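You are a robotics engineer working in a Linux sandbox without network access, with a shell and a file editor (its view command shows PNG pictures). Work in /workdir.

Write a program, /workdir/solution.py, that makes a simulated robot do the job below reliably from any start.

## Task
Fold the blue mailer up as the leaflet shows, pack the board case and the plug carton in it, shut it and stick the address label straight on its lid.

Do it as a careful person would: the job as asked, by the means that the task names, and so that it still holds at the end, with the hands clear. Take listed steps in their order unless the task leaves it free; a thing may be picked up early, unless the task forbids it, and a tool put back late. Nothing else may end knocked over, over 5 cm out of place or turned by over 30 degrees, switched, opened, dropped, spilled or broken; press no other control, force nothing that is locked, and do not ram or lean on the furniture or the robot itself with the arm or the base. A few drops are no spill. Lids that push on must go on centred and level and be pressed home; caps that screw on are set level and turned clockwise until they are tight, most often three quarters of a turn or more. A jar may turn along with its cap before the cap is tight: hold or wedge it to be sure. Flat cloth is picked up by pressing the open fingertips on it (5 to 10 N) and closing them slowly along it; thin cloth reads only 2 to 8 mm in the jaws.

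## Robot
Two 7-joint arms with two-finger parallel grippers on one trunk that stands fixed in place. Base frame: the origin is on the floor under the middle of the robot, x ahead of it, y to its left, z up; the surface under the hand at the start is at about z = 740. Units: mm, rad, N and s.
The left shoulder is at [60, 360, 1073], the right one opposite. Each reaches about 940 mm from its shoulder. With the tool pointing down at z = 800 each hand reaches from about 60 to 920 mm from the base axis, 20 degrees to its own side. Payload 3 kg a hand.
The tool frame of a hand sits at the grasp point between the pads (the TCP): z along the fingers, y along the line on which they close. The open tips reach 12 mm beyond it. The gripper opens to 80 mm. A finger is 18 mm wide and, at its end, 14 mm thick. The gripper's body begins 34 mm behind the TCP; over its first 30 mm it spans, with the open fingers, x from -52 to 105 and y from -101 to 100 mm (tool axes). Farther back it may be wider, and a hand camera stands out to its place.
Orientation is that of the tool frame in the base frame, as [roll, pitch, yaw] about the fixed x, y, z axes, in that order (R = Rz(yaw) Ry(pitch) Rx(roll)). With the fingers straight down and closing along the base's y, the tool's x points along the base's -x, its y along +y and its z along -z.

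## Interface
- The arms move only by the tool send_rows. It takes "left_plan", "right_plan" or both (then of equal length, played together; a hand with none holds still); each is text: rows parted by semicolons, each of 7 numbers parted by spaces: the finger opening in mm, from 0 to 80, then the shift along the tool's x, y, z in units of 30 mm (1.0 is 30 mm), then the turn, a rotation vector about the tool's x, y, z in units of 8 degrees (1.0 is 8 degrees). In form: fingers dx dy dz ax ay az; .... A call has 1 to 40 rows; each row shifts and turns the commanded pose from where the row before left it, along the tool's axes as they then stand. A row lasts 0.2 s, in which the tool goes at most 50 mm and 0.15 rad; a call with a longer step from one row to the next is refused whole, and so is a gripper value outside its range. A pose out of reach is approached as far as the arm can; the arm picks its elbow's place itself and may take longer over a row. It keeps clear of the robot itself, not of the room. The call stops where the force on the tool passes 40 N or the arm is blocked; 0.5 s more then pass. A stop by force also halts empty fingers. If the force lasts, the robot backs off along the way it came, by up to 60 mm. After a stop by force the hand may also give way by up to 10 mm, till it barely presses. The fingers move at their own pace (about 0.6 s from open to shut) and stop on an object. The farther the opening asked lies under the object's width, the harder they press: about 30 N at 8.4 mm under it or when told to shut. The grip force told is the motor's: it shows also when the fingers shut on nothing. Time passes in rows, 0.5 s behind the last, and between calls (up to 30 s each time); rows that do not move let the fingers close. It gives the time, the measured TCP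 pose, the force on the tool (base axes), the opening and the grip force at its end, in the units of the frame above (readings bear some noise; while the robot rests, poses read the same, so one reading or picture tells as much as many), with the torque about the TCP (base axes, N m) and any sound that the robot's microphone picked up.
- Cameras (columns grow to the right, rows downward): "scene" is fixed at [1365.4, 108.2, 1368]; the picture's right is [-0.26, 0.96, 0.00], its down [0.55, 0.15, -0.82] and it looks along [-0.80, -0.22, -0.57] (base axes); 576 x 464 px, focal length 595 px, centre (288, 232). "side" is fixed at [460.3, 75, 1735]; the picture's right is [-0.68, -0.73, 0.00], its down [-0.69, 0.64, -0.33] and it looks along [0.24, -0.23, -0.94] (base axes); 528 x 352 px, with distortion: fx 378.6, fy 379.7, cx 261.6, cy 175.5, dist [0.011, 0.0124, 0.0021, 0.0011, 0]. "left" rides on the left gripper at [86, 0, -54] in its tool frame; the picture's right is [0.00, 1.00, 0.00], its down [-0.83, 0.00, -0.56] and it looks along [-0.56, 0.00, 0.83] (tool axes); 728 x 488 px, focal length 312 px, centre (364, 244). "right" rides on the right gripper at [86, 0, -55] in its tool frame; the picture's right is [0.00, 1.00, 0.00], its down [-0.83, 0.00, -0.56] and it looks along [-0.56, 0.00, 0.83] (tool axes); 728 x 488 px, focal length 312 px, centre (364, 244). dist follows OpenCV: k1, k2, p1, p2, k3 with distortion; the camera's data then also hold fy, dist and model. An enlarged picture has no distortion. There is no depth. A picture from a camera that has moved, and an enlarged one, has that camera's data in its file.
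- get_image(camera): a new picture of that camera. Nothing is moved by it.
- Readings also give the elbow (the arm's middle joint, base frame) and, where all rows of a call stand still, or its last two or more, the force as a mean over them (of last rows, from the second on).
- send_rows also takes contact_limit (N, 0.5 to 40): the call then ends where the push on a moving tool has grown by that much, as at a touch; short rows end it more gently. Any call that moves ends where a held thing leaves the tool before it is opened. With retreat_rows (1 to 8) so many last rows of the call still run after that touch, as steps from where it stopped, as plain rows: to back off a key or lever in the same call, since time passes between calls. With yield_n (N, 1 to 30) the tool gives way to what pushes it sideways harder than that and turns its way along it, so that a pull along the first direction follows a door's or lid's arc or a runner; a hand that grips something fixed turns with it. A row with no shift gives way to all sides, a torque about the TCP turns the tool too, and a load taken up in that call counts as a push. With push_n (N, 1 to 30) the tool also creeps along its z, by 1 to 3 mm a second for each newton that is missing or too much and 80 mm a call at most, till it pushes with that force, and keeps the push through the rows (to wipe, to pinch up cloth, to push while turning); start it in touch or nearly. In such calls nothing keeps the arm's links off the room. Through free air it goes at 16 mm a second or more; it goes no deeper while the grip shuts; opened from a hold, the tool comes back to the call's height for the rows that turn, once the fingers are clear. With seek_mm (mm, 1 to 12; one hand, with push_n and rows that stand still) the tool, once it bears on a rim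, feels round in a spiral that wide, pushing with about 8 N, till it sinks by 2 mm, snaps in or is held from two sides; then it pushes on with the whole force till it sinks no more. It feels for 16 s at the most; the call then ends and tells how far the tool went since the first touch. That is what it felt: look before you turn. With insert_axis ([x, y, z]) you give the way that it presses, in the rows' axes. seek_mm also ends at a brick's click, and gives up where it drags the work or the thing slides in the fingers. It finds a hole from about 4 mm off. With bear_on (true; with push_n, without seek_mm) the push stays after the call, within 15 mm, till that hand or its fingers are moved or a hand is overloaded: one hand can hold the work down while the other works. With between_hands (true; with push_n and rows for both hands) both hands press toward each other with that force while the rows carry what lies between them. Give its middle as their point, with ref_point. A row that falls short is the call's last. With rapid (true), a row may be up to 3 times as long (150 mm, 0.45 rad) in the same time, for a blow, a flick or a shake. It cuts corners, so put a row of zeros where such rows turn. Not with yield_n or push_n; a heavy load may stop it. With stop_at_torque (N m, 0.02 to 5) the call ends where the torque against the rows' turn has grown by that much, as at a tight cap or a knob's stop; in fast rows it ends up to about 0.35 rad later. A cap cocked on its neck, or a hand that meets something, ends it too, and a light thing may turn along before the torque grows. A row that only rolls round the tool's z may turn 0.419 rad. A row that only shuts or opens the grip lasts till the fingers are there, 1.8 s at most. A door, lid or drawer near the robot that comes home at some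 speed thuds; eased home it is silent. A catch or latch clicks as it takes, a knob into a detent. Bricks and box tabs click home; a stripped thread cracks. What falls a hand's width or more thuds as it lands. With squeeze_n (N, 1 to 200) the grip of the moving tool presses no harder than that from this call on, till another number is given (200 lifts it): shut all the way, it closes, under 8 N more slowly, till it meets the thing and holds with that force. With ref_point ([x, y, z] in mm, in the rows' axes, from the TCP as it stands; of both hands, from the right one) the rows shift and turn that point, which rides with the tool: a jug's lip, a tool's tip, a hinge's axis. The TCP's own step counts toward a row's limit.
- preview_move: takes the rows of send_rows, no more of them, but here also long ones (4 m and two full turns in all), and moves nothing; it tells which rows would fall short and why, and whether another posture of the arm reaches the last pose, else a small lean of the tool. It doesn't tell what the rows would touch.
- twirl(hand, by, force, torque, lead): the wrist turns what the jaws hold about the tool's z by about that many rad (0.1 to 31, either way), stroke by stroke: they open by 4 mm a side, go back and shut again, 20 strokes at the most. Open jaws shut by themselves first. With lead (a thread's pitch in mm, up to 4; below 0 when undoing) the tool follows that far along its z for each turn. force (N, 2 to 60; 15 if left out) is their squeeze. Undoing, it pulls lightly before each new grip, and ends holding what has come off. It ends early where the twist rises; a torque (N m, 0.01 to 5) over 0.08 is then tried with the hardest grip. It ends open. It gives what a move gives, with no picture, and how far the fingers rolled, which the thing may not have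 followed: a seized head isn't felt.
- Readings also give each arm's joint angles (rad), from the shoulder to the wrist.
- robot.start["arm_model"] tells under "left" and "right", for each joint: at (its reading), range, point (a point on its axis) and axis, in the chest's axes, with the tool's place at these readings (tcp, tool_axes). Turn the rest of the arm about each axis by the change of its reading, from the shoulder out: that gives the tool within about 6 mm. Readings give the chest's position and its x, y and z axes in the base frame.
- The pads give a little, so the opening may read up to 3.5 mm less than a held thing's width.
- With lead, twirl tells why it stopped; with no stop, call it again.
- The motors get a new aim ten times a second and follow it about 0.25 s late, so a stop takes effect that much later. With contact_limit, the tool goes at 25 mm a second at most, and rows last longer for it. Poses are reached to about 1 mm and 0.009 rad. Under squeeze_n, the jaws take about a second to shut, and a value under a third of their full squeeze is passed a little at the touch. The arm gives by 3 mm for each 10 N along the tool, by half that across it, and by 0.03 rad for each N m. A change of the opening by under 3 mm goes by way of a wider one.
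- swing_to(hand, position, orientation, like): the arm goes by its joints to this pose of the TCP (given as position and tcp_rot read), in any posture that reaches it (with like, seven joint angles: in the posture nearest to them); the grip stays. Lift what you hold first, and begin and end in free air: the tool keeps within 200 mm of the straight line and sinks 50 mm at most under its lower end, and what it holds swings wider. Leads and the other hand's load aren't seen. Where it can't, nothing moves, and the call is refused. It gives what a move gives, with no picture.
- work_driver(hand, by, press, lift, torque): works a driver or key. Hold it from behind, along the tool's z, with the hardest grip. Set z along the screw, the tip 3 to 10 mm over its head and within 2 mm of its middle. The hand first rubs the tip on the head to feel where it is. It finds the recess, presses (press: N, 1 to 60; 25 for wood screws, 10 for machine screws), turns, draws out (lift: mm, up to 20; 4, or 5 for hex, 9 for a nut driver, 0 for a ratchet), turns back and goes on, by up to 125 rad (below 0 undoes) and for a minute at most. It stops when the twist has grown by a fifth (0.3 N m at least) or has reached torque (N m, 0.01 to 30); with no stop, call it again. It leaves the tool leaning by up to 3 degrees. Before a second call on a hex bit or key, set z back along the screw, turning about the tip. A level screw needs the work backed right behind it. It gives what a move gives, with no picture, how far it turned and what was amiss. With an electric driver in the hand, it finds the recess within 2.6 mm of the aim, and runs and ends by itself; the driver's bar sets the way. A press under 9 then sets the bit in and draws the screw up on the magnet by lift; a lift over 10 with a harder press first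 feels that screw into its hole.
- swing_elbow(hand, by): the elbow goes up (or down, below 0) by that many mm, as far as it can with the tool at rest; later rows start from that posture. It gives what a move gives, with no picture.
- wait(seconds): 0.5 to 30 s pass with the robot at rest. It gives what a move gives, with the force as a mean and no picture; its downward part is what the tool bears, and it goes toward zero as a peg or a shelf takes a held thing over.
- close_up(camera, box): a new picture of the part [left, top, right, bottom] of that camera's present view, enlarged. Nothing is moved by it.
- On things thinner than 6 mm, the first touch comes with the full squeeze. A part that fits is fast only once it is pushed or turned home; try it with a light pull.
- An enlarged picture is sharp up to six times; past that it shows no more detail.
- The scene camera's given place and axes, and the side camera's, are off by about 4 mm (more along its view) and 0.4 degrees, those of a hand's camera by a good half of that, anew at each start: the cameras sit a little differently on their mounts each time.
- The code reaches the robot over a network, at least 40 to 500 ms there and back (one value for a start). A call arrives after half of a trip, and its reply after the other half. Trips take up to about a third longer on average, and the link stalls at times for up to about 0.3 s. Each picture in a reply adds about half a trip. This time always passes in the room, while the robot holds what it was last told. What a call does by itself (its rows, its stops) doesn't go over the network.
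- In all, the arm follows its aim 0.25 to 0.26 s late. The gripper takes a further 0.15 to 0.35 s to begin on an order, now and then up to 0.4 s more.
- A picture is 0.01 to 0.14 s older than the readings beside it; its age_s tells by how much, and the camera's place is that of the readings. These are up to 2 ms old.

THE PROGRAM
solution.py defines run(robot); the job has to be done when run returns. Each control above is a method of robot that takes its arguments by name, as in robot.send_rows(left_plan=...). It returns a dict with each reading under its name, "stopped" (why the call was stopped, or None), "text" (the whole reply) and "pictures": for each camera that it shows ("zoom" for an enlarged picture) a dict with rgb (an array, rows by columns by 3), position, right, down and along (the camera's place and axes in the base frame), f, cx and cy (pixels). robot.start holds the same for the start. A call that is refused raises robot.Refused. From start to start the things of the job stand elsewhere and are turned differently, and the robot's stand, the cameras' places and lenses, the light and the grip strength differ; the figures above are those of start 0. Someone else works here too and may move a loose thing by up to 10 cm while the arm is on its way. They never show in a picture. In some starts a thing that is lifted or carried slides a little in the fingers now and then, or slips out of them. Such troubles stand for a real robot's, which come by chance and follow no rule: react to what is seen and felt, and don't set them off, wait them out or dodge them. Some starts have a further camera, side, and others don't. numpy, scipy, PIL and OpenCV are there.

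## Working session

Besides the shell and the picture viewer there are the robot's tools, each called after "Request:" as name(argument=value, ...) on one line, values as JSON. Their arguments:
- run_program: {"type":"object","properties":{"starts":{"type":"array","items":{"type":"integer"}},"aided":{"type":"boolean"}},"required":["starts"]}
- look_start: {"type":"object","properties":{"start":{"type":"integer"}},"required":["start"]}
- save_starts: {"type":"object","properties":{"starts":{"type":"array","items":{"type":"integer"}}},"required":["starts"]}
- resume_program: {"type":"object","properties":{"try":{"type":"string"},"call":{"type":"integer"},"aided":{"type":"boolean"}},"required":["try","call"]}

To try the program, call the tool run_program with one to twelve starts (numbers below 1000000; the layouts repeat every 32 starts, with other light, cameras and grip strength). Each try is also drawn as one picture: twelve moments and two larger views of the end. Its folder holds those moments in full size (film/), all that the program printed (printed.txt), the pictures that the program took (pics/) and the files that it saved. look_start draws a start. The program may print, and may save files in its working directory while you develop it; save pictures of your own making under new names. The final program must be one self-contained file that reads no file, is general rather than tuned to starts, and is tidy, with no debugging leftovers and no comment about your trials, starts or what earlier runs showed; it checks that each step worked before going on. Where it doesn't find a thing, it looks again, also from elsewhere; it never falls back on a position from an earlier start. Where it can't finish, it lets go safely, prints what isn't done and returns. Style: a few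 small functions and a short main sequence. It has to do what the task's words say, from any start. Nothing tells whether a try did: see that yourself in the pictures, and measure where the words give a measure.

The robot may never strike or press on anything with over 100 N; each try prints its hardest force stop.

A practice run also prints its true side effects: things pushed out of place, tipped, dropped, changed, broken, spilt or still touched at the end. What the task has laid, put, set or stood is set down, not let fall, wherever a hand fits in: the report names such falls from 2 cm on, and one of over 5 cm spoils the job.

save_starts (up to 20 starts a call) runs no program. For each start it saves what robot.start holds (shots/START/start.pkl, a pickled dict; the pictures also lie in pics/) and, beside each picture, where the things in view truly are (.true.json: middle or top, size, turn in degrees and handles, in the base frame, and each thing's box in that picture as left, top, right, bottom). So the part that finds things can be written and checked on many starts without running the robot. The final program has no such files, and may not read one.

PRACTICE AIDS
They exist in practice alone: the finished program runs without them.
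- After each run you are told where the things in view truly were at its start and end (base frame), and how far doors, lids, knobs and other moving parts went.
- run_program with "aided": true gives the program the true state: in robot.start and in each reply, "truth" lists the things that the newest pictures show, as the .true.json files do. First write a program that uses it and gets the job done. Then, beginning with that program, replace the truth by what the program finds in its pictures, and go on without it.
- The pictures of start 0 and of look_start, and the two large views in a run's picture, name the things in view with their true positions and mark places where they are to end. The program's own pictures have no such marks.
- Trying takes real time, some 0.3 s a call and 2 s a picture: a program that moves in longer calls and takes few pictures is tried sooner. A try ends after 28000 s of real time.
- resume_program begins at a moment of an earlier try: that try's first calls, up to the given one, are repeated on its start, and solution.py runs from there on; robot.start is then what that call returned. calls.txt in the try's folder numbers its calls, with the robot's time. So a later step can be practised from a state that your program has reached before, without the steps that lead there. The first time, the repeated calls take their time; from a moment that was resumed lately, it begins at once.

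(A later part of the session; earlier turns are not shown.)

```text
truly, at the start (base frame, mm): blue mailer middle [618.0, -139.0, 741.0], turned 173.0 degrees; board case middle [827.0, -258.0, 748.0], turned 47.0 degrees; blue mailer inside top [617.0, -143.0, 743.0], turned 173.0 degrees; plug carton middle [856.0, -47.0, 748.0], turned -70.0 degrees; address label middle [351.0, -299.0, 815.0], turned 178.0 degrees; blue mailer front wall middle [628.0, -53.0, 741.0], turned to 0.0 degrees (shut 90.0, open 0.0); blue mailer right front ear middle [514.0, -41.0, 741.0], turned to -0.0 degrees (shut 90.0, open 0.0); label feeder middle [350.0, -340.0, 777.0], turned 178.0 degrees; blue mailer right lid wing middle [494.0, -296.0, 741.0], turned to 0.0 degrees (shut 90.0, open 0.0); blue mailer left front ear middle [742.0, -68.0, 741.0], turned to -0.0 degrees (shut 90.0, open 0.0); leaflet middle [645.0, -533.0, 873.0], turned 180.0 degrees; blue mailer tuck flap middle [588.0, -388.0, 741.0], turned to -0.0 degrees (shut 90.0, open 0.0); blue mailer lid middle [597.0, -308.0, 741.0], turned to -0.0 degrees (shut 90.0, open 0.0); blue mailer right outer wall middle [495.0, -124.0, 741.0], turned to -0.0 degrees (shut 90.0, open 0.0); blue mailer right back ear middle [493.0, -209.0, 741.0], turned to 0.0 degrees (shut 90.0, open 0.0); blue mailer right wall top middle [463.0, -120.0, 741.0], turned to 0.0 degrees (shut 90.0, open 0.0)
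truly, at the end (base frame, mm): blue mailer middle [555.0, -93.0, 741.0], turned -89.0 degrees; board case middle [560.0, -127.0, 751.0], turned 1.0 degrees; blue mailer inside top [559.0, -93.0, 743.0], turned -89.0 degrees; plug carton middle [557.0, -56.0, 751.0], turned 1.0 degrees; address label middle [562.0, -116.0, 800.0], turned -88.0 degrees; blue mailer left wall top middle [554.0, -3.0, 801.0], turned to 87.6 degrees (shut 90.0, open 0.0); blue mailer left outer wall middle [554.0, 0.0, 771.0], turned to 89.5 degrees (shut 90.0, open 0.0); blue mailer left front ear middle [522.0, -4.0, 770.0], turned to 89.5 degrees (shut 90.0, open 0.0); blue mailer left inner wall middle [554.0, -7.0, 772.0], turned to 91.7 degrees (shut 90.0, open 0.0); blue mailer left lid wing middle [555.0, -15.0, 777.0], turned to 99.1 degrees (shut 90.0, open 0.0); blue mailer left back ear middle [585.0, -3.0, 769.0], turned to 89.5 degrees (shut 90.0, open 0.0); blue mailer right wall top middle [556.0, -184.0, 801.0], turned to 88.6 degrees (shut 90.0, open 0.0); blue mailer right outer wall middle [556.0, -187.0, 771.0], turned to 89.5 degrees (shut 90.0, open 0.0); blue mailer right back ear middle [587.0, -183.0, 769.0], turned to 89.5 degrees (shut 90.0, open 0.0); blue mailer right inner wall middle [556.0, -180.0, 772.0], turned to 90.7 degrees (shut 90.0, open 0.0); blue mailer right lid wing middle [557.0, -172.0, 777.0], turned to 99.4 degrees (shut 90.0, open 0.0)
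truly, parts that move: blue mailer front wall turns from 90 (shut) to 0 (open) degrees: 0 at the start, 0 to 144.1 on the way, 89.1 at the end; blue mailer right front ear turns from 90 (shut) to 0 (open) degrees: -0 at the start, -21.8 to 165.9 on the way, 89.5 at the end; blue mailer right lid wing turns from 90 (shut) to 0 (open) degrees: 0 at the start, -1.8 to 172 on the way, 99.4 at the end; blue mailer left front ear turns from 90 (shut) to 0 (open) degrees: -0 at the start, -21.8 to 157.6 on the way, 89.5 at the end; blue mailer tuck flap turns from 90 (shut) to 0 (open) degrees: -0 at the start, -0 to 116.1 on the way, 87.5 at the end; blue mailer lid turns from 90 (shut) to 0 (open) degrees: -0 at the start, -4.9 to 97.4 on the way, 92 at the end; blue mailer right outer wall turns from 90 (shut) to 0 (open) degrees: -0 at the start, -0.1 to 90.4 on the way, 89.5 at the end; blue mailer right back ear turns from 90 (shut) to 0 (open) degrees: 0 at the start, -73.3 to 149.6 on the way, 89.5 at the end
The mailer is packed, shut and labelled.

start 333: the program ran to its end; ended at 958 s after 495 calls; force stops 0; side effects: none; picture: runs/071_start333/film.png
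truly, at the start (base frame, mm): blue mailer middle [622.0, 23.0, 741.0], turned 166.0 degrees; board case middle [819.0, -235.0, 748.0], turned 3.0 degrees; blue mailer inside top [621.0, 19.0, 743.0], turned 166.0 degrees; plug carton middle [829.0, 75.0, 748.0], turned -66.0 degrees; address label middle [359.0, -194.0, 815.0], turned -172.0 degrees; leaflet middle [675.0, -425.0, 873.0], turned -179.0 degrees; blue mailer right front ear middle [531.0, 133.0, 741.0], turned to -0.0 degrees (shut 90.0, open 0.0); blue mailer tuck flap middle [560.0, -221.0, 741.0], turned to -0.0 degrees (shut 90.0, open 0.0); blue mailer right outer wall middle [502.0, 53.0, 741.0], turned to -0.0 degrees (shut 90.0, open 0.0); blue mailer front wall middle [642.0, 106.0, 741.0], turned to 0.0 degrees (shut 90.0, open 0.0); blue mailer right wall top middle [470.0, 61.0, 741.0], turned to 0.0 degrees (shut 90.0, open 0.0); blue mailer left lid wing middle [680.0, -169.0, 741.0], turned to 0.0 degrees (shut 90.0, open 0.0); blue mailer right inner wall middle [439.0, 68.0, 741.0], turned to 0.0 degrees (shut 90.0, open 0.0); blue mailer lid middle [580.0, -143.0, 741.0], turned to -0.0 degrees (shut 90.0, open 0.0); blue mailer right back ear middle [490.0, -32.0, 741.0], turned to 0.0 degrees (shut 90.0, open 0.0); blue mailer left back ear middle [712.0, -88.0, 741.0], turned to 0.0 degrees (shut 90.0, open 0.0)
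truly, at the end (base frame, mm): blue mailer middle [553.0, 6.0, 741.0], turned -89.0 degrees; board case middle [557.0, -30.0, 751.0], turned 2.0 degrees; blue mailer inside top [557.0, 7.0, 743.0], turned -89.0 degrees; plug carton middle [554.0, 42.0, 751.0], turned 2.0 degrees; address label middle [555.0, -15.0, 800.0], turned -89.0 degrees; blue mailer left wall top middle [551.0, 97.0, 801.0], turned to 88.7 degrees (shut 90.0, open 0.0); blue mailer left outer wall middle [551.0, 100.0, 771.0], turned to 89.5 degrees (shut 90.0, open 0.0); blue mailer left front ear middle [519.0, 96.0, 770.0], turned to 89.5 degrees (shut 90.0, open 0.0); blue mailer left inner wall middle [551.0, 93.0, 772.0], turned to 90.6 degrees (shut 90.0, open 0.0); blue mailer left lid wing middle [553.0, 85.0, 777.0], turned to 99.1 degrees (shut 90.0, open 0.0); blue mailer left back ear middle [582.0, 97.0, 770.0], turned to 89.5 degrees (shut 90.0, open 0.0); blue mailer right wall top middle [555.0, -84.0, 801.0], turned to 88.0 degrees (shut 90.0, open 0.0); blue mailer right outer wall middle [556.0, -87.0, 771.0], turned to 89.5 degrees (shut 90.0, open 0.0); blue mailer right back ear middle [587.0, -83.0, 770.0], turned to 89.5 degrees (shut 90.0, open 0.0); blue mailer right inner wall middle [555.0, -80.0, 772.0], turned to 91.3 degrees (shut 90.0, open 0.0); blue mailer right lid wing middle [556.0, -72.0, 777.0], turned to 99.7 degrees (shut 90.0, open 0.0)
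truly, parts that move: blue mailer right front ear turns from 90 (shut) to 0 (open) degrees: -0 at the start, -27.9 to 167.3 on the way, 89.5 at the end; blue mailer tuck flap turns from 90 (shut) to 0 (open) degrees: -0 at the start, -0 to 111.7 on the way, 87.4 at the end; blue mailer right outer wall turns from 90 (shut) to 0 (open) degrees: -0 at the start, -0.1 to 90.4 on the way, 89.5 at the end; blue mailer front wall turns from 90 (shut) to 0 (open) degrees: 0 at the start, 0 to 146.8 on the way, 89 at the end; blue mailer right wall top turns from 90 (shut) to 0 (open) degrees: 0 at the start, -0.5 to 98.4 on the way, 88 at the end; blue mailer left lid wing turns from 90 (shut) to 0 (open) degrees: 0 at the start, 0 to 172 on the way, 99.1 at the end; blue mailer right inner wall turns from 90 (shut) to 0 (open) degrees: 0 at the start, 0 to 111.2 on the way, 91.3 at the end; blue mailer lid turns from 90 (shut) to 0 (open) degrees: -0 at the start, -4.8 to 96.6 on the way, 92 at the end
The mailer is packed, shut and labelled.

start 340: the program ran to its end; ended at 964 s after 517 calls; force stops 0; side effects: none; picture: runs/071_start340/film.png
truly, at the start (base frame, mm): blue mailer middle [628.0, -55.0, 741.0], turned 164.0 degrees; board case middle [831.0, -194.0, 748.0], turned -179.0 degrees; blue mailer inside top [627.0, -59.0, 743.0], turned 164.0 degrees; plug carton middle [820.0, 49.0, 748.0], turned 156.0 degrees; address label middle [389.0, -162.0, 815.0], turned 158.0 degrees; leaflet middle [658.0, -434.0, 873.0], turned -180.0 degrees; blue mailer tuck flap middle [558.0, -296.0, 741.0], turned to -0.0 degrees (shut 90.0, open 0.0); blue mailer lid middle [581.0, -219.0, 741.0], turned to -0.0 degrees (shut 90.0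, open 0.0); blue mailer left lid wing middle [680.0, -248.0, 741.0], turned to 0.0 degrees (shut 90.0, open 0.0); blue mailer right lid wing middle [481.0, -191.0, 741.0], turned to 0.0 degrees (shut 90.0, open 0.0); label feeder middle [373.0, -200.0, 777.0], turned 158.0 degrees; blue mailer right front ear middle [541.0, 58.0, 741.0], turned to -0.0 degrees (shut 90.0, open 0.0); blue mailer back wall middle [604.0, -138.0, 741.0], turned to -0.0 degrees (shut 90.0, open 0.0); blue mailer left back ear middle [715.0, -168.0, 741.0], turned to 0.0 degrees (shut 90.0, open 0.0); blue mailer front wall middle [652.0, 27.0, 741.0], turned to 0.0 degrees (shut 90.0, open 0.0); blue mailer right back ear middle [494.0, -105.0, 741.0], turned to 0.0 degrees (shut 90.0, open 0.0)
truly, at the end (base frame, mm): blue mailer middle [586.0, 3.0, 741.0], turned -89.0 degrees; board case middle [589.0, -29.0, 751.0], turned -179.0 degrees; blue mailer inside top [590.0, 3.0, 743.0], turned -89.0 degrees; plug carton middle [589.0, 40.0, 751.0], turned -179.0 degrees; address label middle [591.0, -18.0, 800.0], turned -89.0 degrees; blue mailer left wall top middle [585.0, 93.0, 801.0], turned to 89.2 degrees (shut 90.0, open 0.0); blue mailer left outer wall middle [585.0, 97.0, 771.0], turned to 89.5 degrees (shut 90.0, open 0.0); blue mailer left front ear middle [553.0, 93.0, 770.0], turned to 89.5 degrees (shut 90.0, open 0.0); blue mailer left lid wing middle [586.0, 82.0, 777.0], turned to 99.4 degrees (shut 90.0, open 0.0); blue mailer left inner wall middle [585.0, 90.0, 772.0], turned to 90.1 degrees (shut 90.0, open 0.0); blue mailer left back ear middle [616.0, 94.0, 770.0], turned to 89.5 degrees (shut 90.0, open 0.0); blue mailer right wall top middle [587.0, -87.0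, 800.0], turned to 92.1 degrees (shut 90.0, open 0.0); blue mailer right outer wall middle [587.0, -90.0, 771.0], turned to 89.5 degrees (shut 90.0, open 0.0); blue mailer right back ear middle [618.0, -87.0, 770.0], turned to 89.5 degrees (shut 90.0, open 0.0); blue mailer right inner wall middle [587.0, -83.0, 771.0], turned to 87.2 degrees (shut 90.0, open 0.0); blue mailer right lid wing middle [588.0, -75.0, 777.0], turned to 99.0 degrees (shut 90.0, open 0.0)
truly, parts that move: blue mailer tuck flap turns from 90 (shut) to 0 (open) degrees: -0 at the start, -0 to 116.1 on the way, 87.1 at the end; blue mailer lid turns from 90 (shut) to 0 (open) degrees: -0 at the start, -5.2 to 95.5 on the way, 92.3 at the end; blue mailer left lid wing turns from 90 (shut) to 0 (open) degrees: 0 at the start, 0 to 172 on the way, 99.4 at the end; blue mailer right lid wing turns from 90 (shut) to 0 (open) degrees: 0 at the start, -1.8 to 172 on the way, 99 at the end; blue mailer right front ear turns from 90 (shut) to 0 (open) degrees: -0 at the start, -22.1 to 161 on the way, 89.5 at the end; blue mailer back wall turns from 90 (shut) to 0 (open) degrees: -0 at the start, -0 to 160.1 on the way, 90.1 at the end; blue mailer left back ear turns from 90 (shut) to 0 (open) degrees: 0 at the start, -71.4 to 153.1 on the way, 89.5 at the end; blue mailer front wall turns from 90 (shut) to 0 (open) degrees: 0 at the start, 0 to 144.2 on the way, 89 at the end
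The mailer is packed, shut and labelled.

start 344: the program ran to its end; ended at 980 s after 508 calls; force stops 1, the hardest at 40 N; side effects: none; picture: runs/071_start344/film.png
truly, at the start (base frame, mm): blue mailer middle [588.0, -96.0, 741.0], turned -164.0 degrees; board case middle [852.0, -256.0, 748.0], turned -63.0 degrees; blue mailer inside top [589.0, -99.0, 743.0], turned -164.0 degrees; plug carton middle [838.0, -126.0, 748.0], turned 54.0 degrees; address label middle [408.0, -242.0, 815.0], turned -164.0 degrees; label feeder middle [419.0, -281.0, 777.0], turned -164.0 degrees; leaflet middle [643.0, -482.0, 873.0], turned 179.0 degrees; blue mailer right lid wing middle [535.0, -289.0, 741.0], turned to 0.0 degrees (shut 90.0, open 0.0); blue mailer front wall middle [565.0, -13.0, 741.0], turned to 0.0 degrees (shut 90.0, open 0.0); blue mailer right back ear middle [501.0, -208.0, 741.0], turned to 0.0 degrees (shut 90.0, open 0.0); blue mailer right front ear middle [455.0, -46.0, 741.0], turned to -0.0 degrees (shut 90.0, open 0.0); blue mailer lid middle [635.0, -259.0, 741.0], turned to -0.0 degrees (shut 90.0, open 0.0); blue mailer tuck flap middle [657.0, -337.0, 741.0], turned to -0.0 degrees (shut 90.0, open 0.0); blue mailer left front ear middle [675.0, 17.0, 741.0], turned to -0.0 degrees (shut 90.0, open 0.0); blue mailer back wall middle [612.0, -178.0, 741.0], turned to -0.0 degrees (shut 90.0, open 0.0); blue mailer right outer wall middle [470.0, -129.0, 741.0], turned to -0.0 degrees (shut 90.0, open 0.0)
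truly, at the end (base frame, mm): blue mailer middle [602.0, -44.0, 741.0], turned -90.0 degrees; board case middle [604.0, -81.0, 751.0], turned 1.0 degrees; blue mailer inside top [606.0, -44.0, 743.0], turned -90.0 degrees; plug carton middle [602.0, -9.0, 751.0], turned 1.0 degrees; address label middle [607.0, -68.0, 800.0], turned -89.0 degrees; blue mailer left wall top middle [602.0, 46.0, 801.0], turned to 89.7 degrees (shut 90.0, open 0.0); blue mailer left outer wall middle [602.0, 49.0, 771.0], turned to 89.5 degrees (shut 90.0, open 0.0); blue mailer left front ear middle [570.0, 46.0, 770.0], turned to 89.5 degrees (shut 90.0, open 0.0); blue mailer left inner wall middle [602.0, 42.0, 772.0], turned to 89.6 degrees (shut 90.0, open 0.0); blue mailer left lid wing middle [603.0, 33.0, 777.0], turned to 102.3 degrees (shut 90.0, open 0.0); blue mailer left back ear middle [633.0, 46.0, 769.0], turned to 89.5 degrees (shut 90.0, open 0.0); blue mailer right wall top middle [602.0, -135.0, 800.0], turned to 92.1 degrees (shut 90.0, open 0.0); blue mailer right outer wall middle [602.0, -138.0, 771.0], turned to 89.5 degrees (shut 90.0, open 0.0); blue mailer right back ear middle [634.0, -135.0, 769.0], turned to 89.5 degrees (shut 90.0, open 0.0); blue mailer right inner wall middle [602.0, -131.0, 771.0], turned to 87.2 degrees (shut 90.0, open 0.0); blue mailer right lid wing middle [603.0, -123.0, 777.0], turned to 99.2 degrees (shut 90.0, open 0.0)
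truly, parts that move: blue mailer right lid wing turns from 90 (shut) to 0 (open) degrees: 0 at the start, -1.8 to 172 on the way, 99.2 at the end; blue mailer front wall turns from 90 (shut) to 0 (open) degrees: 0 at the start, 0 to 143.3 on the way, 89 at the end; blue mailer right back ear turns from 90 (shut) to 0 (open) degrees: 0 at the start, -73.8 to 153.4 on the way, 89.5 at the end; blue mailer right front ear turns from 90 (shut) to 0 (open) degrees: -0 at the start, -19.6 to 160.3 on the way, 89.5 at the end; blue mailer lid turns from 90 (shut) to 0 (open) degrees: -0 at the start, -4.6 to 95 on the way, 92 at the end; blue mailer tuck flap turns from 90 (shut) to 0 (open) degrees: -0 at the start, -0 to 115.7 on the way, 87.5 at the end; blue mailer left front ear turns from 90 (shut) to 0 (open) degrees: -0 at the start, -19.6 to 150.9 on the way, 89.5 at the end; blue mailer back wall turns from 90 (shut) to 0 (open) degrees: -0 at the start, -0 to 160.9 on the way, 90.5 at the end
The mailer is packed, shut and labelled.
```

```bash
cd /workdir && ls && wc -l solution.py dev/*.py && cat runs/071_start321/printed.txt | head -30
```

```text
__pycache__
dev
dev_060
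dev_061
dev_062
dev_063
dev_063pre
dev_064
dev_067
dev_068
dev_069
dev_070
dev_071
lc
lg
mk
pics
runs
shots
sm
solution.py
start0
tri
  1309 solution.py
    17 dev/c1.py
     7 dev/c10.py
    73 dev/c11.py
     4 dev/c12.py
    12 dev/c13.py
    13 dev/c14.py
    12 dev/c15.py
     8 dev/c16.py
    15 dev/c17.py
     6 dev/c2.py
    25 dev/c3.py
    19 dev/c4.py
     9 dev/c5.py
    14 dev/c6.py
    12 dev/c7.py
     8 dev/c8.py
    61 dev/c9.py
    33 dev/clear.py
   223 dev/core.py
    71 dev/dbg.py
    14 dev/e1.py
    21 dev/e2.py
    21 dev/e3.py
    31 dev/e4.py
    20 dev/e5.py
    73 dev/e6.py
    32 dev/e7.py
    19 dev/ecommon.py
     5 dev/ed.py
   117 dev/emu.py
   300 dev/eyes.py
    34 dev/ik.py
   386 dev/job.py
   271 dev/job_v1.py
   328 dev/job_v2.py
    29 dev/lay.py
   101 dev/lib0.py
    17 dev/looks.py
    59 dev/model.py
     8 dev/mont.py
   400 dev/steps.py
    19 dev/summ.py
    12 dev/t1.py
     8 dev/t2.py
    12 dev/undef.py
    17 dev/v.py
    36 dev/vt.py
    15 dev/vt2.py
    20 dev/vt3.py
    17 dev/vt4.py
    14 dev/vt5.py
    12 dev/vt6.py
    19 dev/vt7.py
    43 dev/wrap.py
     8 dev/x0.py
    18 dev/x1.py
  4507 total
Trouble in packing the board case: the board case has slipped out of the fingers
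Trouble in packing the board case: the fingers have met something
Trouble in packing the board case: the fingers have met something
Trouble in packing the board case: the fingers have met something
Trouble in packing the board case: the fingers have met something
Not done: packing the board case, packing the plug carton, turning the wings in, shutting the lid, sticking the label on
```

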